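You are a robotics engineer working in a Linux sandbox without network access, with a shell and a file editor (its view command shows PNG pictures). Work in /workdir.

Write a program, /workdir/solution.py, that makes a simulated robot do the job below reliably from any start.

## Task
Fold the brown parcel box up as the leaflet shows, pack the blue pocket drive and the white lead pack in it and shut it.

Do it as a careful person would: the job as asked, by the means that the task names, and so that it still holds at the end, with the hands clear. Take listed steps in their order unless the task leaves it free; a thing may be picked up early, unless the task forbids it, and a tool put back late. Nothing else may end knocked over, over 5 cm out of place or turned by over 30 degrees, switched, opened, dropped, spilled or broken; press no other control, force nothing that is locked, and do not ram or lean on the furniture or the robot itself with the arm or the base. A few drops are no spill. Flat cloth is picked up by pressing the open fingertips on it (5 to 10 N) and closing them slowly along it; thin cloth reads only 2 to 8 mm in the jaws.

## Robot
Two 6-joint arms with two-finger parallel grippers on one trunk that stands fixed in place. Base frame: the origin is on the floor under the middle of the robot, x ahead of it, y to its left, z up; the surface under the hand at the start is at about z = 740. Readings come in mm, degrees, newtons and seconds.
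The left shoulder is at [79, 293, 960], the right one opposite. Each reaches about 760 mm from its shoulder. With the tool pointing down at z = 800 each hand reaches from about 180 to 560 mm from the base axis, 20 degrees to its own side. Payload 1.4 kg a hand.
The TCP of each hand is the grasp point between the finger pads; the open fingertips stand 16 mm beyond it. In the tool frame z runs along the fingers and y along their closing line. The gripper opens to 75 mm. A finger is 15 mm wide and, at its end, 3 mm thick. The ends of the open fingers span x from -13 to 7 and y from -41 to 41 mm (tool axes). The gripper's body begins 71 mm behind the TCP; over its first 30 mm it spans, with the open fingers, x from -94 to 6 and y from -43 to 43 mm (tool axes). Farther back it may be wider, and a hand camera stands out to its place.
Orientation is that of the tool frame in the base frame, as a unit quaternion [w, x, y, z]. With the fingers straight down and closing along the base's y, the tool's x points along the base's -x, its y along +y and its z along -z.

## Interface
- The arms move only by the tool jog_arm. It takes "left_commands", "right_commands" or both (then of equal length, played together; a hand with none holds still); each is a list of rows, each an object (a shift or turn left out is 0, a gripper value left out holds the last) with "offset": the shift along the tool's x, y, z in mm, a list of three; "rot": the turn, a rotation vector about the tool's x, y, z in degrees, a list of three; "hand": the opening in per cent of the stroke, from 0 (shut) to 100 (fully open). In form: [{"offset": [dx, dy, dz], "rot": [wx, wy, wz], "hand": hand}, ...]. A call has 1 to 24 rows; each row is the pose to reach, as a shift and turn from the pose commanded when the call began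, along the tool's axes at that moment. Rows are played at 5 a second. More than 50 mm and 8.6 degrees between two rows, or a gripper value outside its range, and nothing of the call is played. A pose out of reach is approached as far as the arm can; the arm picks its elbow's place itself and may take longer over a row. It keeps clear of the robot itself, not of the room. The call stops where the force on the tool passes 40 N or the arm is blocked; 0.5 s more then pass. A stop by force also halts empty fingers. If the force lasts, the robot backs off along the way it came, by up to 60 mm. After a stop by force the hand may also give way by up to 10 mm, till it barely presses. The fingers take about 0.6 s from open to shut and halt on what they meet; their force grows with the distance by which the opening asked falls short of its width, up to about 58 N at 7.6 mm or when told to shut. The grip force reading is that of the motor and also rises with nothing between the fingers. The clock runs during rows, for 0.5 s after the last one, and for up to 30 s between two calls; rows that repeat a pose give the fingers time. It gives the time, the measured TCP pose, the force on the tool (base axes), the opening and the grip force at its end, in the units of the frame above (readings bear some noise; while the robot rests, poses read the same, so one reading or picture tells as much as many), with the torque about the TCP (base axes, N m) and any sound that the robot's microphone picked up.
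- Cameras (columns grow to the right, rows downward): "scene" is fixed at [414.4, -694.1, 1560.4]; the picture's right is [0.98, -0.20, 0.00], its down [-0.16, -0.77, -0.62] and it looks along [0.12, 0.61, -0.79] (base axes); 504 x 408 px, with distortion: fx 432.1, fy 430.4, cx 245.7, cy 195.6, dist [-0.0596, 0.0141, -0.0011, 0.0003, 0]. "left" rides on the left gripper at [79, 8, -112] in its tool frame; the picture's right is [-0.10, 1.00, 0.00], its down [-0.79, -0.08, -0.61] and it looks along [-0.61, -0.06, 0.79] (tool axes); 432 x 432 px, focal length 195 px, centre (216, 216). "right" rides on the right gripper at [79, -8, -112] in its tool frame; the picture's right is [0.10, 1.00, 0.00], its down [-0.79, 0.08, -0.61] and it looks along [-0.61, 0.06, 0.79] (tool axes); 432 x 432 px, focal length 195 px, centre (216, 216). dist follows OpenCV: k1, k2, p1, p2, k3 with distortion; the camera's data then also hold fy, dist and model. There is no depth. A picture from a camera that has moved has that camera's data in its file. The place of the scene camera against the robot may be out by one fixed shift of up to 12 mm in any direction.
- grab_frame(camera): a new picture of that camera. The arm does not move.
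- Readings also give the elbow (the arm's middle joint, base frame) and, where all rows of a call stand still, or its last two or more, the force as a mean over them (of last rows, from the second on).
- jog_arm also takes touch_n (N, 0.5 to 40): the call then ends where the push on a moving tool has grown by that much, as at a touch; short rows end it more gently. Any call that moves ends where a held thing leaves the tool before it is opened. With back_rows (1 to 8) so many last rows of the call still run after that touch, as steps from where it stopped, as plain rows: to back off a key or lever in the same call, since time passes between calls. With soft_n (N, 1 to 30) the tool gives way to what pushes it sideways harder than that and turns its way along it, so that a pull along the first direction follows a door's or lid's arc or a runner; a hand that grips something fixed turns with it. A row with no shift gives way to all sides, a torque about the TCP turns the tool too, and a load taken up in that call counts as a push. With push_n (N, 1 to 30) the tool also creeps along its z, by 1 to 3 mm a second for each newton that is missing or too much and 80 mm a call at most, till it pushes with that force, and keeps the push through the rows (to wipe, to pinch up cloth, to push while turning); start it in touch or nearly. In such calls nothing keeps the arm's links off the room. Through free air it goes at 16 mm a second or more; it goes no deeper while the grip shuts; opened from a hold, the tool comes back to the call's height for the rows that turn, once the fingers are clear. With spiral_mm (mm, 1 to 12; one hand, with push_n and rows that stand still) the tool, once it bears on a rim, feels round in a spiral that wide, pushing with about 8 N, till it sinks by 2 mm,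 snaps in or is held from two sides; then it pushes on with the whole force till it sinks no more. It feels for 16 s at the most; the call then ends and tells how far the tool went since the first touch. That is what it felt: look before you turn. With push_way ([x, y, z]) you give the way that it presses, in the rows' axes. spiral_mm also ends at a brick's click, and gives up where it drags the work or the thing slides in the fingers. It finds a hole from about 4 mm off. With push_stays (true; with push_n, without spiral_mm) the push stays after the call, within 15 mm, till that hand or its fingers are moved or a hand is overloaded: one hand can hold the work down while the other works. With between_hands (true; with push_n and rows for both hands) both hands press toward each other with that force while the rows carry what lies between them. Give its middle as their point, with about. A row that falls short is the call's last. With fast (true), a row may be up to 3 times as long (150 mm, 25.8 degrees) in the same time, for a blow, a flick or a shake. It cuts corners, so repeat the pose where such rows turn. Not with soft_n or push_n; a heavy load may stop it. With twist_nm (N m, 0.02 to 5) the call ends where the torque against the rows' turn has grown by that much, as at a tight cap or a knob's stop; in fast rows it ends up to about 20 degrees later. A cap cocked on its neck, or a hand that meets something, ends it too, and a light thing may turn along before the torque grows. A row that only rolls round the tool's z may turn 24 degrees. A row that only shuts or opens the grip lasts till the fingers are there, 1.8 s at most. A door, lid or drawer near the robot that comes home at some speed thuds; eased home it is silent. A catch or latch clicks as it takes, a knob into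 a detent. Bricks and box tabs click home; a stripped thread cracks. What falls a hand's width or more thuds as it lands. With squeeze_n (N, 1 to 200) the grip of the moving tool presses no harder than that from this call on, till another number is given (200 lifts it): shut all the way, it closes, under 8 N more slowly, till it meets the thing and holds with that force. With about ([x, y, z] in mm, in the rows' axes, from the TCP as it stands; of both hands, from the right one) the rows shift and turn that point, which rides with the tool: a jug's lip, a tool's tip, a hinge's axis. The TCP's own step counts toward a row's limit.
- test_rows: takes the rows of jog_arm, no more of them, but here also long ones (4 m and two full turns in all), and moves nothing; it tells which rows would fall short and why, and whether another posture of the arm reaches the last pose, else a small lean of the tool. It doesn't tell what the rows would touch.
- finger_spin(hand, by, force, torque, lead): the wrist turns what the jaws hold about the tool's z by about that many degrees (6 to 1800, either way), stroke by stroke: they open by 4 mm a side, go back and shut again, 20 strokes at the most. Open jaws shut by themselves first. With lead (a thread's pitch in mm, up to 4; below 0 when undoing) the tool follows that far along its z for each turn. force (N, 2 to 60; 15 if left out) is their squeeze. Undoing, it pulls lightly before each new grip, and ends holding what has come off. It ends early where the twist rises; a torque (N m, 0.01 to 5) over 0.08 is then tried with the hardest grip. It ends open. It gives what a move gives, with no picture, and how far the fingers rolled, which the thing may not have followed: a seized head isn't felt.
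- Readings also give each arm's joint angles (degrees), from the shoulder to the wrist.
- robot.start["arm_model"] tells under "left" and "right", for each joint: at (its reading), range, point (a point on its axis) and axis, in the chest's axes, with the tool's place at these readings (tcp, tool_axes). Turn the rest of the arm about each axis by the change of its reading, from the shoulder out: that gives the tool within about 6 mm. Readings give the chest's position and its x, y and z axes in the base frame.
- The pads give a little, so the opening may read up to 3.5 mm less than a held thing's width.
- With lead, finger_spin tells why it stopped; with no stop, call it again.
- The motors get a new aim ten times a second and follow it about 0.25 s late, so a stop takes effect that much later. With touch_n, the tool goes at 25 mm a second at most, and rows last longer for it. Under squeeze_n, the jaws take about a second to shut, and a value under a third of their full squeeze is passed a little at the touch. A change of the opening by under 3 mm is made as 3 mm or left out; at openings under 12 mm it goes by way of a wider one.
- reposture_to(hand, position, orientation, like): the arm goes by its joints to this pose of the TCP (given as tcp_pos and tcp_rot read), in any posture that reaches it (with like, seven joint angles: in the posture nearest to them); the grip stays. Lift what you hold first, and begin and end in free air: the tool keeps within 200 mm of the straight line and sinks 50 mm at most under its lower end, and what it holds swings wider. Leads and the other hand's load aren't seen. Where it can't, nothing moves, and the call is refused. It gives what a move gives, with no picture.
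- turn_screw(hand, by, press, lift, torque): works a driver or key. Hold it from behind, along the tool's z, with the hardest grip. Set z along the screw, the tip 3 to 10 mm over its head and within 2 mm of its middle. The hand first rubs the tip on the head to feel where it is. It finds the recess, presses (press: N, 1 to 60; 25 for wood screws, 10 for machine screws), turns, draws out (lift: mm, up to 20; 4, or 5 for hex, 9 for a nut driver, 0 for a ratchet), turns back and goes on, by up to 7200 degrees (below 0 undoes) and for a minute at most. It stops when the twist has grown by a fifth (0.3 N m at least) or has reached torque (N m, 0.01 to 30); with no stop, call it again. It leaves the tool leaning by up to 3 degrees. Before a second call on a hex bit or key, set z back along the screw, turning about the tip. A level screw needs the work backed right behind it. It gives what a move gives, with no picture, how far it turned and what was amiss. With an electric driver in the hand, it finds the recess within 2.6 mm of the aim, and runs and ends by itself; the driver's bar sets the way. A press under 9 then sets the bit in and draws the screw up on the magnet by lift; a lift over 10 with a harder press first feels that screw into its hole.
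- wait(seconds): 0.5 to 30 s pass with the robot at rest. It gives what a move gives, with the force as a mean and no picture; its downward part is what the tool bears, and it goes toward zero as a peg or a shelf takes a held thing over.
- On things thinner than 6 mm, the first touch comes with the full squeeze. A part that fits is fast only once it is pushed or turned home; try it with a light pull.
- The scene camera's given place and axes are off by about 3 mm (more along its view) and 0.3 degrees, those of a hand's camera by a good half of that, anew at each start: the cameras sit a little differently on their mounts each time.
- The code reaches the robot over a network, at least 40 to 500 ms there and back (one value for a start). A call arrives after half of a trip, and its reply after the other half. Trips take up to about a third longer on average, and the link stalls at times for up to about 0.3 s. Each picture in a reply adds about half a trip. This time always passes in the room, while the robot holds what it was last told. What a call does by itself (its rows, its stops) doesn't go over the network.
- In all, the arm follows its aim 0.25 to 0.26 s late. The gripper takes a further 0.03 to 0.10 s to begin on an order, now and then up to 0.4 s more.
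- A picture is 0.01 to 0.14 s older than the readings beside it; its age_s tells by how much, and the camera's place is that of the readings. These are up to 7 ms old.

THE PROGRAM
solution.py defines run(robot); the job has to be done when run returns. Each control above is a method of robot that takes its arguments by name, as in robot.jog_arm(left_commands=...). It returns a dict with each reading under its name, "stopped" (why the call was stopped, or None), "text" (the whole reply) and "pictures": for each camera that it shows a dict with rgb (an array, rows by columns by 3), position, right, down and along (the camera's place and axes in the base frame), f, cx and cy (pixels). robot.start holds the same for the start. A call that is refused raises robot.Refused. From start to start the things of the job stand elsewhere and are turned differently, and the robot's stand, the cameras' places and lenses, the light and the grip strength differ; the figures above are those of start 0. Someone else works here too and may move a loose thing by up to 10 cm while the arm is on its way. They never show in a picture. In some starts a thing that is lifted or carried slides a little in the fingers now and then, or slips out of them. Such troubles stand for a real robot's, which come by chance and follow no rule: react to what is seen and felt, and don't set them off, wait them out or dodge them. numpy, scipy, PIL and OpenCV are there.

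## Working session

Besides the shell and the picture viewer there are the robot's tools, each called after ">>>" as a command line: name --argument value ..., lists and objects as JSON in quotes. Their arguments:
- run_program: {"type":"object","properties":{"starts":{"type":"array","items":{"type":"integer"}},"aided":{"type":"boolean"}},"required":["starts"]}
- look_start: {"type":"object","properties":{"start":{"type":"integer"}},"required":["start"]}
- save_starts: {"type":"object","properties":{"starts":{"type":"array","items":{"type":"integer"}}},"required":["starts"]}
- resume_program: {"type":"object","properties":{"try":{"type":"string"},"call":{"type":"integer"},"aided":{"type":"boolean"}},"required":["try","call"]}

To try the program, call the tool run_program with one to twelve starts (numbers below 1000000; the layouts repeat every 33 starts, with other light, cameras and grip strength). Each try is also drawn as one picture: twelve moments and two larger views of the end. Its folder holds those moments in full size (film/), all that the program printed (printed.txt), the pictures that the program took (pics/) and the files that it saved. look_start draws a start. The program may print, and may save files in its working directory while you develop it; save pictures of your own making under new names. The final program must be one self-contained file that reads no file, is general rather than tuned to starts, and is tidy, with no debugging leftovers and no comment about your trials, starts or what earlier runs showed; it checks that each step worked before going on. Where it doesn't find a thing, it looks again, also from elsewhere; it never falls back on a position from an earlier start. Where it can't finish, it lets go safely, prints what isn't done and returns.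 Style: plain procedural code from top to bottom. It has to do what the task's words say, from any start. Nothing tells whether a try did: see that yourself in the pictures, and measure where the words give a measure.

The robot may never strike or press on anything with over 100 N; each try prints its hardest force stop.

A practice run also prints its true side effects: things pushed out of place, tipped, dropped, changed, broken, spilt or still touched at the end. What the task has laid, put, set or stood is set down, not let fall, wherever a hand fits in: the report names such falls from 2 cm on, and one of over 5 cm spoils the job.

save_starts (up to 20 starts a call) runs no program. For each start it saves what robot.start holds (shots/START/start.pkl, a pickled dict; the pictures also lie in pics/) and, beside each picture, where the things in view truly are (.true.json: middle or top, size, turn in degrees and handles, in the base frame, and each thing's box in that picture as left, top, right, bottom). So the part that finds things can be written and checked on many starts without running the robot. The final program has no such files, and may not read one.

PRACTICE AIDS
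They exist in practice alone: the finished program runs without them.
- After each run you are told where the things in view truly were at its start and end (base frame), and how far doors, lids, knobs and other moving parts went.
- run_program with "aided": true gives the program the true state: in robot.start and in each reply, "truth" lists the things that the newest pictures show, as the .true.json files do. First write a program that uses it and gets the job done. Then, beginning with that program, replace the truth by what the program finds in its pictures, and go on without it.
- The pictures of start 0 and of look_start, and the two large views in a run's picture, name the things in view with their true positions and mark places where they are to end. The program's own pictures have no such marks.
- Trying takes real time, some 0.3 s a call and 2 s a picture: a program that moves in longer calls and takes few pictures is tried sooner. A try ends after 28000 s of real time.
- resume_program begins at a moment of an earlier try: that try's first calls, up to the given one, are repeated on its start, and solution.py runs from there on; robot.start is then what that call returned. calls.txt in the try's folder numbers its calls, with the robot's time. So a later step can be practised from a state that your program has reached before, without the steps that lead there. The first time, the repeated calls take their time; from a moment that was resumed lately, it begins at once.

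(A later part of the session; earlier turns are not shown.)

```bash
cd /workdir && cat f/g_fold.py
```

```text
# ---------------------------------------------------------------- folding

# Creases that one hand folds alone: a point on it, the bearing of its panel, the panel's length, where to look from.
CREASES = {'side+': ((HALF_X, 0), 0, WALL, 70), 'side-': ((-HALF_X, 0), 180, WALL, 70),
           'wing+': ((WING_X, 220), 0, WING, 260), 'wing-': ((-WING_X, 220), 180, WING, 260),
           'flap': ((0, 283.5), 90, FLAP, 280)}
TUCK = 118.0


def crease_stroke(name, camera_side, press=20.0):
    """One fingertip pins the card inside the crease; the other takes the panel's edge and rolls it over that tip.

    Folded card springs back by half, so a stroke begins where the last one left the panel, and the last one
    presses the panel nearly flat. Gives the way down, the pinned part and the rest."""
    point, heading, length, _ = CREASES[name]
    K, angle, most = frame((*point, 0), turn(Z, heading)), max(S['box']['angles'][name], 0), 38.0
    inset = 10 if angle < 4 else min(66 - length * cos(angle), length + 7)
    tilt, span, rim = -3, inset + length * cos(angle), length * sin(angle)

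    def axes(roll):
        return turn(Y, -roll) @ tool_axes(camera_side * Y)

    def pin(roll, gap, force, lift=0.0, jaws=None, inward=0.0, lead=0.0):
        return moved(K, touch((-inset - inward, 0, CARD + lift), axes(roll), gap, (lead, 0, -force), -X, jaws=jaws))

    def gap_at(roll, overlap=rim - span * sin(tilt)):
        """The opening at which the panel's edge lies that far up the outer finger."""
        return min(inset * cos(roll) + np.sqrt(max(length**2 - (overlap + inset * sin(roll))**2, 0)), OPEN)

    def flatten(fold, force):
        s = inset * sin(most)
        along, up = s * cos(fold) + 1.5 * sin(fold), s * sin(fold) - 1.5 * cos(fold) + 1.5
        gap, slant = np.hypot(inset + along, up - CARD), 0.6 * (180 - fold)
        roll = min(most, bearing(up - CARD - 2, inset + along))
        return moved(K, touch((along, 0, up), axes(roll), gap, (-force * sin(slant), 0, -force * cos(slant))))

    down = [pin(tilt, min(span + 11, OPEN), force, lift, inward=3) for lift, force in
            ((55 + rim, 0), (15 + rim, 0), (17, 0), (4, 0), (-1, 0), (0, 0.4 * press), (0, 0.8 * press))]
    rolls, pinned, flat = np.linspace(tilt, most, 9), down[-1:] * 2, []
    if angle < 55:
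        gap = gap_at(most)
        pinned += [pin(tilt, span, press, jaws=span - 13)] * 4
        pinned += [pin(a, gap_at(a), press, jaws=gap_at(a) - 13) for a in rolls[1:]]
        if angle > 27:
            gaps = np.linspace(gap, inset * cos(most), 5)[1:]
            pinned += [pin(most, gap, press, jaws=max(gap - 13, gaps[-1] - 4), lead=-3) for gap in gaps]
            gap = gaps[-1]
    else:
        gap, folds = inset * cos(most) + 1.5, np.linspace(134, 166 if length == WALL else 175, 7)
        gaps = np.linspace(OPEN, gap, 11)
        rolls = np.interp(-gaps, [-gap_at(a, 12) for a in rolls], rolls)
        pinned += [pin(a, OPEN, press, lead=-a / 16) for a in np.linspace(tilt, rolls[0], 6)[1:-1]]
        pinned += [pin(a, g, press - 3, lead=-a / 10) for a, g in zip(rolls, gaps)]
        flat = [flatten(fold, length / 3) for fold in folds] + [flatten(folds[-1], length / 3)] * 4
        flat += [flatten(fold, length / 3 * (fold - 110) / 66) for fold in folds[-2::-1]] + [pin(most, gap, press / 2)]
    out = [pin(most - 20 * t, gap + t * (OPEN - gap), press * (0.9 - 0.8 * t), lead=2) for t in np.arange(1, 7) / 6]
    out += [pin(most - back, OPEN, 0, lift) for lift, back in ((4, 20), (25, 26), (55, 32), (90, 36))]
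    return down, pinned + pinned[-1:], flat + out


def bear_down(hand, waypoint):
    """Goes lower or higher till the hand presses down as hard as the waypoint says; gives how much lower."""
    sink = 0.0
    for _ in range(3):
        missing = -waypoint['push'][2] - S['reply'][hand + '_contact_force'][2]
        if abs(missing) < 3.5:
            break
        sink += np.clip(missing / 4, -3, 3)
        follow({hand: [moved(frame(-sink * Z), waypoint)]})
    return sink


def fold_alone(name, enough, tries):
    """Folds a side, a wing or the flap till it stays at that angle."""
    box, behind = S['box'], -1 if name[-1] == '-' else 1
    ways = [(hand, side * behind * outward(hand)[1]) for hand in (S['back hand'], S['front hand']) for side in MARK]
    if name[:4] != 'side':
        ways = ways[:2]
    used, stops, strokes = [ways[0][0], (box['angles'][name] - 5, box['angles'][name] + 5)], S['stops'], []

    def done():
        hand, limits = used
        park(other(hand))
        creases = {name: limits}
        if name[:4] == 'side' and limits[1] > 90:
            creases.update({ear + name[4]: (-35, 8) for ear in ('front ear', 'back ear')})
        (x, _), _, _, y = CREASES[name]
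        look_at_box({hand: y * outward(hand)[1]}, creases, x if strokes and limits[0] < 45 else 0)
        return box['angles'][name] >= enough - np.clip(sum(angle > 70 for angle in strokes) - 2, 0, 4)

    def act():
        hand, side = ways[ready_for([{hand: sum(crease_stroke(name, side), [])} for hand, side in ways], 5)]
        before = box['angles'][name]
        press = max((20 if before < 55 else 15) - 2 * (S['stops'] - stops), 11)
        down, pinned, out = crease_stroke(name, side, press)
        doubt = before < 55 or strokes and before < min(strokes[-1] + 2, 72)
        used[:] = hand, (max(before - 30, -2) if doubt else before - 8, min(before + 55, 102))
        park(other(hand))
        go_to(hand, down[0])
        follow({hand: down}, 25)
        lower = frame(-Z * bear_down(hand, down[-1]))
        follow({hand: [moved(lower, point) for point in pinned]}, squeeze_n=14)
        follow({hand: [moved(lower, point) for point in out]})
        strokes.append(before)
        box['angles'][name] = np.interp(before, (0, 25, 54, 55, 90), (12, 48, 72, 84, 92))

    until(f'Folding the {name}', done, act, tries)


def hand_axes(hand, lean, roll=0.0):
    return turn(Y, roll) @ tool_axes(outward(hand), lean)


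def hold_path(hand, y, force):
    """Closed fingers come down on the base and pin it."""
    return [touch((0, y, CARD + z), hand_axes(hand, 33), push=-f * Z, across=4)
            for z, f in ((90, 0), (50, 0), (15, 0), (4, 0), (0, 0), (0, force / 2), (0, force))]


def hold(hand, path):
    go_to(hand, path[0])
    follow({hand: path}, 20)


def let_go(hand, path):
    follow({hand: path[-3::-1]})


def ear_job(end, s):
    """One hand clamps the side wall; the other swings its ear round and squeezes it back against that wall."""
    worker = S['front hand'] if end < 0 else S['back hand']
    holder, name, tilt = other(worker), ('front ear' if end < 0 else 'back ear') + MARK[s], 85.5
    up, R = np.array([s * cos(tilt), 0, sin(tilt)]), hand_axes(holder, 38, s * (90 - tilt))
    grip = np.array([s * HALF_X, 63 if end < 0 else -38, CARD / 2]) + 26 * up
    clamp = [touch(grip + z * up, R, jaws=jaws, push=-force * Z)
             for z, jaws, force in ((70, 37, 0), (30, 37, 0), (0, 37, 0), (0, 0, 0), (0, 0, 6), (0, 0, 12))]
    R = hand_axes(worker, 25) if s > 0 else hand_axes(worker, 27, 12)
    hinge = np.array([s * (HALF_X + 45 * cos(tilt)), end * EAR_Y, 28])

    def swing(angle, effort=1.0):
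        along, off = np.array([-s * sin(angle), end * cos(angle), 0]), np.array([s * cos(angle), end * sin(angle), 0])
        point = hinge + np.interp(angle, (100, 140), (35, 25)) * along
        point += (1.5 + 13 * max(cos(angle), 0) + 12 * abs(sin(angle))) * off
        gap = s * (hinge - point)[0] + 1.5
        if angle < 140:
            gap = np.clip(gap + np.interp(angle, (110, 140), (20, 0)), 20, OPEN)
        return touch(point, R, gap, -effort * np.interp(angle, (0, 90, 130, 145), (0, 2, 2.4, 0)) * off, -s * X)

    start = min(S['box']['angles'][name], 60)
    first = swing(start - 18, 0)
    sweep = [beside(first, 50 * Z), beside(first, 20 * Z), first] + [swing(a) for a in np.arange(start, 100, 11)]
    squeeze = [swing(a) for a in np.linspace(105, 168, 9)] + [dict(swing(168), jaws=jaws) for jaws in (11, 11, 8, 8)]
    back = [swing(a, 0) for a in np.linspace(168, 70, 7)[1:]]
    return name, holder, worker, clamp, sweep, squeeze, back + [beside(back[-1], 50 * Z)]


def ear_needs(end, s):
    _, holder, worker, clamp, sweep, squeeze, back = ear_job(end, s)
    return {holder: clamp, worker: sweep + squeeze + back}


def look_with_both(creases=None, front=-130, back=130):
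    look_at_box({S['front hand']: front, S['back hand']: back}, creases)


def fold_ear(end, s):
    box, name = S['box'], ear_job(end, s)[0]
    limits, strokes, least = [box['angles'][name] - 12, box['angles'][name] + 12], [], [79.5]

    def done():
        side = box['angles']['side' + MARK[s]]
        look_with_both({name: limits, 'side' + MARK[s]: (side - 10, side + 5)})
        return box['angles'][name] >= (83 if len(strokes) < 3 else 78)

    def act():
        if box['angles']['side' + MARK[s]] < least[-1] and box['angles']['front ear' + MARK[s]] < 30:
            least.append(72)
            return fold_alone('side' + MARK[s], 81.5, 14)
        ready_for([ear_needs(end, s)])
        _, holder, worker, clamp, sweep, squeeze, back = ear_job(end, s)
        limits[:] = min(box['angles'][name], 40) - 15, 110
        make_room(worker)
        go_to(holder, clamp[0])
        follow({holder: clamp[:3]}, 30)
        follow({holder: clamp[3:4] * 4 + clamp[4:]}, squeeze_n=200)
        go_to(worker, sweep[0])
        follow({worker: sweep})
        follow({worker: squeeze}, squeeze_n=25)
        follow({worker: back})
        box['angles'][name] = 88.0
        strokes.append(name)
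        follow({holder: [clamp[3], beside(clamp[3], NONE, 20), clamp[2], clamp[2], clamp[0]]})

    until(f'Folding the {name}', done, act, 6)


def make_room(hand):
    """Keeps the hand on its own side of the box, so that the other one can come in."""
    if tip_in_box(hand) @ outward(hand) < 115:
        park(hand)


def across_axes(lean):
    """The jaws close along the box's y, the camera faces the robot, and the top leans to the box's front."""
    return turn(X, lean) @ tool_axes(X)


def across_touch(point, lean, gap=0.0, push=NONE, way=Y, jaws=None):
    return touch(point, across_axes(lean), gap, push, way, -2, jaws)


def frontward(angle):
    return np.array([0, -cos(angle), sin(angle)])


def on_front(wall, top, inner, s):
    """The point s mm down the outside of the inner wall, for these angles of the front's three creases."""
    angle = wall + top + inner
    return (np.array([-10, -HALF_Y, CARD / 2]) + WALL * frontward(wall) + STRIP * frontward(wall + top)
            + s * frontward(angle) + CARD / 2 * frontward(angle - 90))


def front_angles():
    return np.array([max(S['box']['angles'][name], 0) for name in ('front', 'top', 'inner')])


def front_lift(high=True):
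    """A finger feels along the table for the front's far edge and lifts it by friction. Gives these three parts.

    From an edge that lies quite flat the fingertip soon slips; a low lift leaves the edge ajar for the high one."""
    rest = front_angles()
    edge, down = on_front(*rest, INNER), 4 if high else 2
    overlap = min(edge[2], 12)

    def at_edge(point, inward=0.0, down=0.0):
        return across_touch(point - overlap * Z, 8, 50, (0, inward, -down), -Y)

    way = [at_edge(edge - 8 * Y + z * Z) for z in (60, 20, 5)]
    feel = [at_edge(edge - 8 * Y, 0, down)] * 5
    feel += [at_edge(edge, force, down) for force in (0, 3, 6, 8, 8, 8, 10 - down)]
    start = (*np.linspace(-0.6, 2, 10), 3, 5)
    if not high:
        lift = [at_edge(on_front(*rest + (a, 0, 0), INNER), 8) for a in (*start, 6, 6)]
        return way, feel, lift + [beside(lift[-1], (0, -8, -4)), way[1]]
    lift = [at_edge(on_front(*rest + (a, *[np.interp(a, (0, 15, 60), (0, 7, 13))] * 2), INNER), 5.5 - a / 35)
            for a in (*start, 8, 13, *np.linspace(20, 68 - rest[0], 6))]
    return way, feel, lift + [beside(lift[-1], (0, -y, z)) for y, z in ((5, -2), (30, -8), (50, 10))]


def front_uncreased():
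    return front_angles()[1:].sum() < 42


def front_roll():
    """Brings the front wall up and the inner wall over the ears."""
    rest = front_angles()

    def rolling(*angles, inward=0.0, down=0.0):
        point, edge = on_front(*angles, 21), on_front(*angles, INNER)
        point = edge - 26 * Z if edge[1] < point[1] else point
        return across_touch(np.maximum(point - 2 * sin(sum(angles)) * Y, (0, -200, 21)), 25, 38, (0, inward, -down))

    def raising(wall, gap):
        point = np.array([-10, -HALF_Y, CARD / 2]) + 35 * frontward(wall) + CARD / 2 * frontward(wall - 90)
        return across_touch(point, 52, gap, np.interp(wall, (50, 88), (0, 4)) * frontward(wall + 90), -Y)

    if front_uncreased():
        first = rolling(*rest)
        stages = [(*rest, 0, 0), (*np.maximum(rest, (88, 6, 5)), 4, 0), (*np.maximum(rest, (91, 14, 9)), 7, 1),
                  (*np.maximum(rest, (91, 38, 12)), 5, 7), (90, 62, 14, 3, 10), (81, 78, 15, -2, 9),
                  (87, 90, 18, 1, 10)]
        over = [beside(first, (0, -15, z)) for z in (70, 30, 0)] + [first]
        for a, b, n in zip(stages, stages[1:], (10, 5, 5, 5, 5, 5)):
            over += [rolling(*row[:3], inward=row[3], down=row[4]) for row in np.linspace(a, b, n + 1)[1:]]
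    else:
        first = raising(rest[0] - 14, OPEN)
        over = [beside(first, d * frontward(38)) for d in (90, 40, 0)]
        over += [raising(wall, OPEN) for wall in np.linspace(rest[0] - 8, 88, 8)]
        over += [raising(88, gap) for gap in (60, 48, 40)]
    return over


def front_squeeze(lever):
    """Squeezes front wall and inner wall nearly together.

    The finger bears lever mm down the inner wall: near the crease it folds the strip, farther on the wall itself."""
    path = []
    for inner, s, lean in np.linspace((28, lever, 22), (74, max(lever - 4, 26), 0), 10):
        point = on_front(86, 92, inner, s)
        path.append(across_touch(point, lean, (point[1] + 85.3) / cos(lean), 250 / s * cos(178 + inner) * Z))
    return path


def on_walls(gap, z, down=0.0, lean=0.0, jaws=None):
    """The jaws stand astride the double front wall, one finger on its outside."""
    return across_touch((-10, -83.1, z), lean, gap, -down * Z, -Y, jaws)


def front_tabs():
    """The jaws slide down and shut the double wall over its slots. Gives these two parts and the way out."""
    lower = [on_walls(*row) for row in ((19, 24, 4), (22, 17, 6), (26, 10, 6), (28, 7, 4), (28, 10, -1))]
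    close = [on_walls(gap, 11) for gap in (24, 20, 16)] + [on_walls(9.7, 11, jaws=7.5)] * 6
    out = [on_walls(gap, 10, 0, lean) for gap, lean in np.linspace((13, 0), (OPEN, 42), 9)]
    return lower, close, out + [beside(out[-1], (0, -y, z)) for y, z in ((15, 8), (45, 35), (70, 80))]


def tab_press():
    """While the front hand keeps the double wall shut, the back hand pushes its top down with the flat of a finger,
    whose tip stays clear of the inner crease. Gives the back hand's way there, and the press."""
    def on_top(y, z, down=0.0):
        return touch((64, y, z), across_axes(-56) @ turn(Y, -10), push=-down * Z)

    shares = (0, 0.3, 0.6, 0.8, 1, 1, 1, 1, 1, 0.6, 0.2, 0)
    return ([on_top(y, z) for y, z in ((20, 120), (-45, 85), (-82.5, 66), (-82.5, 59))],
            {S['back hand']: [on_top(-82.5, 54.7, 27 * share) for share in shares],
             S['front hand']: [on_walls(9.7, 11, 26 * share, jaws=7.5) for share in shares]})


def front_press():
    """Both fingertips lie across the double wall and push its top down till its tabs are home."""
    hand, steps = S['front hand'], ((90, 0), (58, 0), (54, 0), (52, 8), (52, 16), (52, 24))
    paths = [[touch((0, -75, z), tool_axes(side * Y), push=-down * Z, jaws=50) for z, down in steps] for side in MARK]
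    path = paths[ready_for([{hand: path} for path in paths])]
    park(other(hand))
    rise(hand, free_height())
    go_to(hand, path[0])
    follow({hand: path}, 20)
    follow({hand: [moved(frame(-Z * bear_down(hand, path[-1])), path[-1])] * 4 + path[-2::-1]}, 20)


def front_needs():
    path = sum(front_lift() + (front_roll(), front_squeeze(21)) + front_tabs(), [])
    way, press = tab_press()
    return {S['back hand']: hold_path(S['back hand'], 45, 18) + way + press[S['back hand']], S['front hand']: path}


def fold_front():
    box, front, back = S['box'], S['front hand'], S['back hand']
    pin, limits, presses, stops = hold_path(back, 45, 18), {'front': (-2, 55)}, [], []

    def pin_base():
        ready_for([front_needs()])
        make_room(front)
        hold(back, pin)

    def raised():
        look_with_both(limits, -160)
        return box['angles']['front'] > 25

    def lift():
        pin_base()
        flat = box['angles']['front'] < 5
        for high in (False, True) if flat else (True,):
            way, feel, up = front_lift(high)
            go_to(front, way[0])
            follow({front: way}, 25, 0)
            follow({front: feel}, **({'push_n': 4 if high else 2} if flat else {}))
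            follow({front: up})
        limits.update(top=(-3, 30))
        let_go(back, pin)

    def locked():
        look_with_both(limits)
        return box['angles']['front'] > 82 and len(presses) >= (1 if S['clicks'] >= 2 else 3)

    def lock():
        if box['angles']['front'] > 82:
            presses.append(front)
            return front_press()
        pin_base()
        stops.append(S['stops'])
        fresh, over = front_uncreased(), front_roll()
        (lower, close, out), (way, press) = front_tabs(), tab_press()
        go_to(front, over[0])
        box['angles'].update(front=48.0, top=45.0, inner=50.0)
        limits.update(front=(-2, 96), top=(0, 100), inner=(0, 110))
        follow({front: over})
        upright = np.interp(tip_in_box(front)[1], (-78, -73), (0, 1)) if fresh else stops[-1] > stops[-2]
        follow({front: front_squeeze(21 + 13 * upright) + lower}, squeeze_n=200)
        if tip_in_box(front)[2] > 24:
            S['stops'] += 1
            raise Failed('the inner wall did not go down')
        follow({front: close})
        let_go(back, pin)
        go_to(back, way[0])
        follow({back: way}, 25)
        follow(press)
        follow({back: way[::-1]}, 25)
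        follow({front: out})
        if S['clicks']:
            box['angles'].update(front=90.0, top=88.0, inner=92.0)
            limits.clear()

    until('Lifting the front', raised, lift, 6)
    stops.append(S['stops'])
    until('Locking the front wall', locked, lock, 7)


def backward(angle):
    return np.array([0, cos(angle), sin(angle)])


def on_lid(wall, lid, s, off=0.0):
    """The point s mm along the lid and off mm outside it."""
    crease = np.array([0, HALF_Y, CARD / 2]) + WALL * backward(wall)
    return crease + s * backward(wall + lid) + off * backward(wall + lid - 90)


def back_swing():
    """The flap is pinched, and back wall and lid swing up by it as one. Gives the way in, the swing and the way out."""
    angles = S['box']['angles']
    start = max(angles['back'], 0)

    def on_flap(wall, jaws=0.0, s=19):
        lid = min(0.25 * (wall - start) + angles['lid'], 10)
        angle = wall + lid + np.interp(wall, (start, start + 30, 84), (angles['flap'], 45, 25))
        push = (0.8 * backward(wall + lid + 90) + 2 * backward(wall + lid)) * min((wall - start) / 15, 1) * (jaws == 0)
        R = across_axes(angle - 90) @ turn(Y, -25)
        return touch(on_lid(wall, lid, LID) + s * backward(angle), R, push=push, across=-2, jaws=jaws)

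    swing = [on_flap(start)] * 4 + [on_flap(a) for a in np.linspace(start + 3, 84, 16)] + [on_flap(84)] * 2
    swing += [on_flap(a) for a in np.linspace(84, 36, 8)[1:]]
    return ([on_flap(start, 30, s) for s in (90, 45, 19)], swing,
            [on_flap(36, jaws, s) for jaws, s in ((15, 19), (40, 19), (40, 19), (40, 70))])


def back_needs():
    return {S['front hand']: hold_path(S['front hand'], -30, 15), S['back hand']: sum(back_swing(), [])}


def raise_back():
    box, front, back = S['box'], S['front hand'], S['back hand']
    pin, limits = hold_path(front, -30, 15), {'flap': (30, 90)}

    def done():
        look_with_both(limits, back=260)
        return box['angles']['back'] > 22

    def act():
        ready_for([back_needs()])
        way_in, swing, way_out = back_swing()
        limits.update(back=(-2, 50), lid=(-12, 40))
        limits['flap'] = limits.pop('flap')
        make_room(back)
        hold(front, pin)
        go_to(back, way_in[0])
        follow({back: way_in}, 25)
        follow({back: swing + way_out}, squeeze_n=200)
        box['angles'].update(back=31.0, lid=0.0, flap=50.0)
        let_go(front, pin)

    until('Raising the back wall', done, act, 3)


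def lid_push(angle, effort=1.0, off=0.0):
    """The back hand's waypoint for the lid at that angle to the table; late on, its other finger backs the wall."""
    angles = S['box']['angles']
    start = min(angles['back'] + angles['lid'], 60)
    wall = np.interp(angle, (start, 102), (min(angles['back'], start), 90.5))
    point = on_lid(wall, angle - wall, np.interp(angle, (70, 105, 135, 150, 160), (125, 76, 62, 61, 65)),
                   1.5 + off + np.interp(angle, (30, 70), (18, 0)))
    push = effort * np.interp(angle, (start, start + 20, 100, 110), (0, 0.7, 1, 2.5)) * backward(angle + 90)
    lean = np.interp(angle, (120, 152, 168, 180), (-50, -35, -25, -22.5))
    R = across_axes(lean) @ turn(Y, np.interp(angle, (70, 120), (-15, 0)))
    return touch(point, R, np.interp(angle, (100, 125), (0, OPEN)), push, -Y, -2)


def lid_rising():
    """The back hand's waypoints that bring the back wall upright and the lid well over the box."""
    wall, lid = S['box']['angles']['back'], S['box']['angles']['lid']
    if lid < 18:
        first = lid_push(min(wall + lid, 60), 0, 8)
        return ([beside(first, (0, y, z)) for y, z in ((100, 90), (70, 10), (35, 5), (0, 0))]
                + [lid_push(a) for a in np.linspace(min(wall + lid, 60), 150, 36)[1:]])
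    behind = [(210, 110, 0, 0), (165, 35, 0, 0)] + [(y, 35, 0, (130 - y) / 20) for y in range(130, 89, -5)]
    behind += [(90, 42, 0, 2)] + [(90, 46, gap, 2) for gap in range(0, 76, 15)]
    lean = np.clip(lid - 102, -60, -45)
    return ([across_touch((0, y, z), lean, gap, -force * Y) for y, z, gap, force in behind]
            + [lid_push(a) for a in np.linspace(140, 150, 6)])


def lid_moves():
    """The stages of shutting the lid, each as hand: waypoints. The front hand holds the box down and lets go as the
    back hand brings the lid over, bends the flap in, and at last pats the lid home."""
    front, back, rest = S['front hand'], S['back hand'], min(S['box']['angles']['flap'], 75)
    sag = 5.0 * (S['box']['angles']['lid'] >= 18)

    def on_strip(z, force=0.0, y=-74, gap=15):
        return across_touch((0, y, z), 52, gap, (0, 0.25 * force, -force))

    def on_flap(lid, flap, off=0.0):
        wall, lid = 90.5 - sag, lid + sag * (169 - lid) / 38
        point = on_lid(wall, lid - wall, LID) + np.interp(lid, (160, 169), (28, 24)) * backward(lid + flap)
        push = np.clip(0.09 * (flap - rest), 0, 6.7) * backward(lid + flap + 90)
        return across_touch(point + (3.5 + off) * backward(lid + flap - 90), 52, push=push)

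    together, last = np.linspace(152, 169, 9), lid_push(180, 0)
    release = [on_strip(52), on_strip(60, 0, -82), on_strip(75, 0, -115, 0), on_strip(125, 0, -125, 0)]
    bend = [on_flap(150, rest, 12)] + [on_flap(150, a) for a in np.linspace(rest, TUCK, 11)] + [on_flap(150, TUCK)]
    pat = [on_strip(z, force, -55, 0) for z, force in ((100, 0), (70, 0), (58, 0), (54, 1), (52, 2), (52, 3), (52, 3))]
    return [{front: [on_strip(100), on_strip(65), on_strip(56), on_strip(52, 6), on_strip(52, 12), on_strip(52, 18)]},
            {back: lid_rising()},
            {front: release + bend},
            {front: [on_flap(a, TUCK) for a in together] + [on_flap(169, TUCK)], back: [lid_push(a) for a in together]},
            {front: [on_strip(z, 0, y, 0) for y, z in ((-80, 62), (-120, 80), (-150, 100))]},
            {back: [lid_push(a) for a in (171, 173, 175, 177, 178, 179, 179)]},
            {front: pat},
            {back: [last] + [beside(last, (0, y, z)) for y, z in ((4, 3), (9, 15), (15, 30), (40, 90), (110, 100))]},
            {front: [on_strip(z, 0, y, 0) for y, z in ((-56, 60), (-120, 100))]}]


def lid_needs():
    return {hand: sum((stage.get(hand, []) for stage in lid_moves()), []) for hand in HANDS}


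def shut_lid():
    box = S['box']
    limits = {name: (box['angles'][name] - 18, box['angles'][name] + 8) for name in ('back', 'lid')}

    def done():
        if 'flap' in limits:
            views = [view_of_box(S['front hand'], -160), view_of_box(S['back hand'], 240)]
            box['angles'].update(back=88.0, lid=91.0, flap=89.0)
            if follow_box(views, {'lid': (70, 95)}, 32) and box['angles']['lid'] > 78:
                return box['angles']['lid'] > 87
            box['angles'].update(back=52.0, lid=40.0, flap=45.0)
        look_with_both(limits, -160, 260)
        return False

    def act():
        ready_for([lid_needs()])
        stages = lid_moves()[-3::2] if box['angles']['lid'] > 78 else lid_moves()
        make_room(S['back hand'])
        limits.update(back=(20, 96), lid=(0, 85), flap=(25, 80))
        for k, stage in enumerate(stages):
            for hand in set(stage).difference(*stages[:k]):
                go_to(hand, stage[hand][0])
            follow(stage)
        box['angles'].update(back=88.0, lid=91.0, flap=89.0)

    until('Shutting the lid', done, act, 4)
```

```bash
cd /workdir && cat f/d_motion.py f/z_run.py && cat mk.py
```

```text
# ---------------------------------------------------------------- moving

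def call(name, **arguments):
    try:
        reply = getattr(S['robot'], name)(**arguments)
    except S['robot'].Refused as refusal:
        raise Failed(f'a call was refused ({refusal})')
    if name != 'grab_frame':
        S['reply'] = reply
    S['clicks'] += str(reply.get('heard', '')).count('click')
    return reply


def reachable(hand, T):
    q, stretch = joints_for(hand, T)
    return T if stretch > 0 and (LOW < q).all() and (q < HIGH).all() else chain(hand, np.clip(q, LOW, HIGH))[2]


def play(moves, mm=40.0, rest=1, **options):
    """Runs the hands through their lists of (commanded pose, jaws) together, in rows of mm at the most."""
    rows = {hand: [(S['command'][hand], S['jaws'][hand])] for hand in moves}
    for i in range(max(map(len, moves.values())) + rest):
        legs = {hand: (rows[hand][-1], path[min(i, len(path) - 1)]) for hand, path in moves.items()}
        n = int(max(max(np.divide(apart(a[0], b[0]), (mm, 8.2))) for a, b in legs.values())) + 1
        for hand, (a, b) in legs.items():
            for t in np.arange(1, n + 1) / n:
                rows[hand].append((reachable(hand, blend(a[0], b[0], t)), a[1] + t * (b[1] - a[1])))
    rows = {hand: path[1:] for hand, path in rows.items()}
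    while all(rows.values()):
        for hand, path in rows.items():
            steps = [(inv(S['command'][hand]) @ T, jaws) for T, jaws in path[:24]]
            options[hand + '_commands'] = [dict(offset=D[:3, 3].tolist(), rot=turn_vector(D[:3, :3]).tolist(),
                                                hand=float(np.clip(100 * jaws / OPEN, 0, 100))) for D, jaws in steps]
        reply = call('jog_arm', **options)
        stop = reply['stopped'] or ''
        short = max([0.0] + [float(n) + 1 for n in re.findall(r'short by ([\d.]+) mm', reply['text'])])
        row = re.search(r'row (\d+)', stop) or re.search(r'as far as the arm can: row (\d+)', reply['text'])
        done = int(row.group(1)) if row else len(steps)
        sure = max(done - 2, 0) if stop or short else done
        S['trail'].append({hand: [(S['command'][hand], S['jaws'][hand])] + path[:sure] for hand, path in rows.items()})
        for hand, path in rows.items():
            S['command'][hand], S['jaws'][hand] = path[done - 1]
            if stop or short > 10:
                S['command'][hand] = read_pose(reply, hand)
            if stop or short or 'push_n' in options:
                S['adrift'].add(hand)
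            rows[hand] = path[done:] or (path[-1:] if stop else [])
        if short > 10:
            for hand in rows:
                anchor(hand)
            S['wary'] += 3
            raise Failed('a pose was out of reach')
        if stop and 'left the tool' not in stop:
            S['stops'] += 1
            raise Failed(stop)
        if stop and S['carrying']:
            S['trail'] = []
            raise Failed(stop)
        if stop or short and all(rows.values()):
            return play(rows, mm, 0, **options)


def follow(paths, mm=40.0, rest=1, **options):
    """Runs the hands through waypoints given in the box's frame."""
    B = pose_of(S['box'])
    follow_in_room({hand: [moved(B, point) for point in path] for hand, path in paths.items()}, mm, rest, **options)


def follow_in_room(paths, mm=40.0, rest=1, **options):
    play({hand: [(command_for(hand, point), point['jaws']) for point in path] for hand, path in paths.items()},
         mm, rest, **options)


def anchor(hand):
    """Rows count from the commanded pose, which pushes and stops alter: in free air, sets it anew."""
    reply = S['reply']
    distance, angle = apart(read_pose(reply, hand), S['command'][hand])
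    if hand in S['adrift'] or distance > 5 or angle > 1.5:
        T = S['command'][hand] = reachable(hand, read_pose(reply, hand))
        S['adrift'].discard(hand)
        with suppress(Failed):
            call('reposture_to', hand=hand, position=T[:3, 3].tolist(), like=list(reply[hand + '_joint angles']),
                 orientation=np.roll(Rotation.from_matrix(T[:3, :3]).as_quat(), 1).tolist())


def forget_trail(hand):
    for moves in S['trail']:
        moves.pop(hand, None)


def travel(hand, waypoint):
    """Goes through free air to a waypoint in the room: by the joints, not sinking and not swinging out on the way."""
    for _ in range(2):
        forget_trail(hand)
        anchor(hand)
        ends = [S['command'][hand], command_for(hand, waypoint)]
        if max(apart(*ends)) < 0.5 and S['jaws'][hand] == waypoint['jaws']:
            return
        start, end = (joints_for(hand, T)[0] for T in ends)
        n = int(max(np.abs(end - start).max() / 6, apart(*ends)[0] / 40)) + 2
        poses = [chain(hand, q)[2] for q in np.linspace(start, end, n)]
        first, last = clearance(hand, np.array(ends))
        for k, T in enumerate(poses):
            T[2, 3] = max(T[2, 3], np.interp(k, (0, n - 1), (ends[0][2, 3], ends[1][2, 3])))
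            T[:3, 3] += sidestep(hand, T, min(first + 4 * k, last + 4 * (n - 1 - k), 4))
        play({hand: [(T, waypoint['jaws']) for T in poses[1:]]}, 49)
    forget_trail(hand)


def go_to(hand, waypoint):
    travel(hand, moved(pose_of(S['box']), waypoint))


def hand_now(hand):
    """The waypoint at which the hand stands."""
    T = true_pose(hand, read_pose(S['reply'], hand), S['fit'][hand])
    return touch(at(T, (-3, 0, TIP)), T[:3, :3], jaws=S['jaws'][hand])


def tip_in_box(hand):
    return at(inv(pose_of(S['box'])), hand_now(hand)['point'])


def above(hand, waypoint, height):
    """The waypoint at that height: straight up, or a little toward the shoulder where the arm is stretched."""
    climb, inward = TABLE + height - waypoint['point'][2], unit((arm_base(hand) - waypoint['point']) * (1, 1, 0))
    tops = [beside(waypoint, climb * Z + shift * inward) for shift in (0, 15, 30, 60, 90)]
    return tops[np.minimum(reach_margin(hand, np.array([top['pose'] for top in tops])), 1).argmax()]


def rise(hand, height):
    here = hand_now(hand)
    if here['point'][2] < TABLE + height - 5:
        follow_in_room({hand: [above(hand, here, height)]}, 30)


def free_height():
    """A height at which a hand passes over all of the box."""
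    return max(110.0, points_of(S['box'])[:, 2].max() + 40)


def park(hand):
    spot = touch((300, 410 * SIDE[hand] - 30, TABLE + 190), tool_axes((-1, SIDE[hand], 0)), jaws=OPEN)
    if np.linalg.norm(hand_now(hand)['point'] - spot['point']) > 30:
        rise(hand, min(free_height(), 190))
        travel(hand, spot)


def other(hand):
    return HANDS[hand == 'left']


def back_off():
    """After a step went wrong: the hands go back the way they came, till they are in free air again."""
    S['carrying'] = False
    for moves in [moves for moves in S['trail'][::-1] if moves]:
        with suppress(Failed):
            play({hand: rows[::-1] for hand, rows in moves.items()}, 49, 0)
    S['trail'] = []


def until(what, done, act, tries):
    """Acts and looks again till the step is seen to be done."""
    S['wary'] = 0
    for left in range(tries, -1, -1):
        try:
            S['trail'] = []
            if done():
                return
            if left:
                act()
        except Failed as trouble:
            print(f'{what}: {trouble}.')
            back_off()
    raise Failed(what + ' did not work')
# ---------------------------------------------------------------- the job

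def begin(robot):
    cameras = {name: new_view(picture)['pose'] for name, picture in robot.start['pictures'].items()}
    poses = {hand: read_pose(robot.start, hand) for hand in HANDS}
    S.clear()
    S.update(robot=robot, reply=robot.start, command=poses, jaws={hand: OPEN for hand in HANDS})
    S.update(trail=[], adrift=set(), clicks=0, stops=0, wary=0, carrying=False)
    S.update(calibrated=False, fit={hand: ARM_MEAN for hand in HANDS}, views=[], air=np.full(CELLS, 999.0))
    S['camera'] = {'scene': cameras['scene'], **{hand: inv(poses[hand]) @ cameras[hand] for hand in HANDS}}
    S['box'] = new_box()
    S['items'] = [new_item('lead pack', 'white', 100, 50, 20), new_item('pocket drive', 'blue', 98, 54, 17)]


def look_around():
    until('Calibrating the arms', lambda: S['calibrated'], calibrate, 3)
    survey()
    S['box']['flip'] = 1.0 if cos(S['box']['place'][2]) < 0 else -1.0
    S['front hand'], S['back hand'] = HANDS[::int(S['box']['flip'])]


def clear_the_table():
    jobs = [ear_needs(end, s) for end in MARK for s in MARK] + [front_needs()]
    choose_home(jobs)
    zone = np.vstack([swept_points(job) for job in jobs])
    zone = at(on_table(S['home'], S['box']['flip']), zone[zone[:, 2] < 30])
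    for item in sorted(S['items'], key=lambda item: item['place'][0]):
        set_aside(item, zone)


def fold_sides():
    fold_alone('side-', 81.5, 14)
    fold_alone('side+', 81.5, 14)


def fold_ears():
    for end in (-1, 1):
        for s in (1, -1):
            fold_ear(end, s)


def fold_flap_and_wings():
    fold_alone('flap', 55, 10)
    fold_alone('wing+', 88.5, 14)
    fold_alone('wing-', 88.5, 14)


def pack_items():
    for item, s in zip(S['items'], (-1, 1)):
        pack_item(item, s)


STEPS = [look_around, clear_the_table, fold_sides, fold_ears, fold_front, fold_flap_and_wings, raise_back, pack_items,
         shut_lid]


def run(robot):
    begin(robot)
    for k, step in enumerate(STEPS):
        try:
            step()
        except Failed as trouble:
            print(f'Stopped: {trouble}. Not done:', ', '.join(left.__name__.replace('_', ' ') for left in STEPS[k:]))
            break
    else:
        print('The box is folded, packed and shut.')
    for hand in HANDS:
        with suppress(Failed):
            park(hand)
# mk.py [final] [stop=K] [res=RUNDIR:K[:CALL[:STEP]],...] [extra=NAME]: build solution.py from f/
import sys,glob,pickle,zlib,base64,py_compile,re
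a=dict(x.split('=') if '=' in x else (x,1) for x in sys.argv[1:])
parts=[p for p in sorted(glob.glob('/workdir/f/*.py')) if '/x_' not in p]
s='\n\n\n'.join(open(p).read().rstrip() for p in parts)+'\n'
if 'final' not in a:
    RS=[]
    for spec in a['res'].split(',') if 'res' in a else []:
        d,k,*more=spec.split(':');d=(glob.glob(f'/workdir/runs/{d}') or glob.glob(f'/workdir/runs/{d}*'))[0]
        raw=open(f'{d}/state{k}.pkl','rb').read();st=pickle.loads(raw);AT=None;t=st['t'];n=st['n']
        if more:
            n=int(more[0]);c=[c for c in pickle.load(open(d+'/calls.pkl','rb')) if c['n']<=n][-1];t=c['t']
            AT=(n,c['P']['brown parcel box'].tolist(),{k:float(v) for k,v in c['A'].items()},int(more[1]) if more[1:] else None)
        print('resume',d.split('/')[-1],'call',n,'t',t,[l for l in open(d+'/calls.txt') if l.startswith(f"{n} ")])
        RS.append((t,base64.b64encode(zlib.compress(raw)).decode(),AT))
    s+='\n\n'+open('/workdir/f/x_dev.py').read()+f"\nSTOP={a.get('stop',99)}\nRESUMES={RS!r}\n"
    if 'extra' in a: s+=open(f"/workdir/f/x_{a['extra']}.py").read()
open('/workdir/solution.py','w').write(s);py_compile.compile('/workdir/solution.py',doraise=True)
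```

```bash
cd /workdir && ls runs | grep -E '^08[05]' ; d=$(ls -d runs/085*140*); ls $d; cat $d/printed.txt; wc -l $d/calls.txt; cat t39.py; cat mont.py
```

```text
080_start102
080_start107
080_start115
080_start124
080_start22
080_start36
080_start53
080_start60
080_start61
080_start62
080_start63
080_start64
085_start132
085_start133
085_start134
085_start135
085_start136
085_start137
085_start138
085_start139
085_start140
085_start141
085_start142
085_start143
calls.txt
film
film.png
pics
printed.txt
solution.py
Folding the side+: stopped in row 16 (right hand): the force on the tool passed its limit at 40 N (the readings are from after the stop); the commanded pose is now the measured one.
Stopped: Shutting the lid did not work. Not done: shut lid
660 runs/085_start140/calls.txt
import glob,pickle,sys,numpy as np
rows=[]
for d in sorted(sum((glob.glob(f'runs/{p}*') for p in sys.argv[1:]),[])):
    try: C=pickle.load(open(d+'/calls.pkl','rb'))
    except: continue
    L=[i for i,c in enumerate(C) if c['who'][0].startswith('lock:')]
    T=[i for i in L if len(C[i]['tips'])==2]
    if not T: continue
    A=C[L[0]-1]['A'];i=T[0];k=sum(o.count('click') for o in C[i]['odd']);b=C[i-1]['A'];g=[c for c in C[L[0]:i] if c['who'][0].startswith('lock:') and list(c['tips'])[0]==list(C[L[0]]['tips'])[0]][-1];t=list(g['tips'].values())[0]
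    rows.append((A['side+']+A['side-'],f"{d[5:].replace('start','')} s {A['side+']:.1f} {A['side-']:.1f} e {A['front ear+']:.0f} {A['front ear-']:.0f} | s {b['side+']:.1f} {b['side-']:.1f} top {b['top']:.0f}->{C[i]['A']['top']:.0f} gap {t[2]:.1f} grip {t[3]:.0f} {'*'*k}"))
for r in sorted(rows): print(r[1])
# mont.py RUN n n ... : montage of the program's pictures
import sys,glob,cv2,numpy as np
ims=[]
for n in sys.argv[2:]:
    f=glob.glob(f'runs/{sys.argv[1]}/pics/{int(n):03d}_*.png')[0];im=cv2.resize(cv2.imread(f),(432,432))[:330]
    cv2.putText(im,f.split('/')[-1][:-4],(4,16),0,.6,(0,255,255),2);ims.append(im)
while len(ims)%4: ims.append(ims[0]*0)
cv2.imwrite('v/a.png',np.vstack([np.hstack(ims[i:i+4]) for i in range(0,len(ims),4)]))
```

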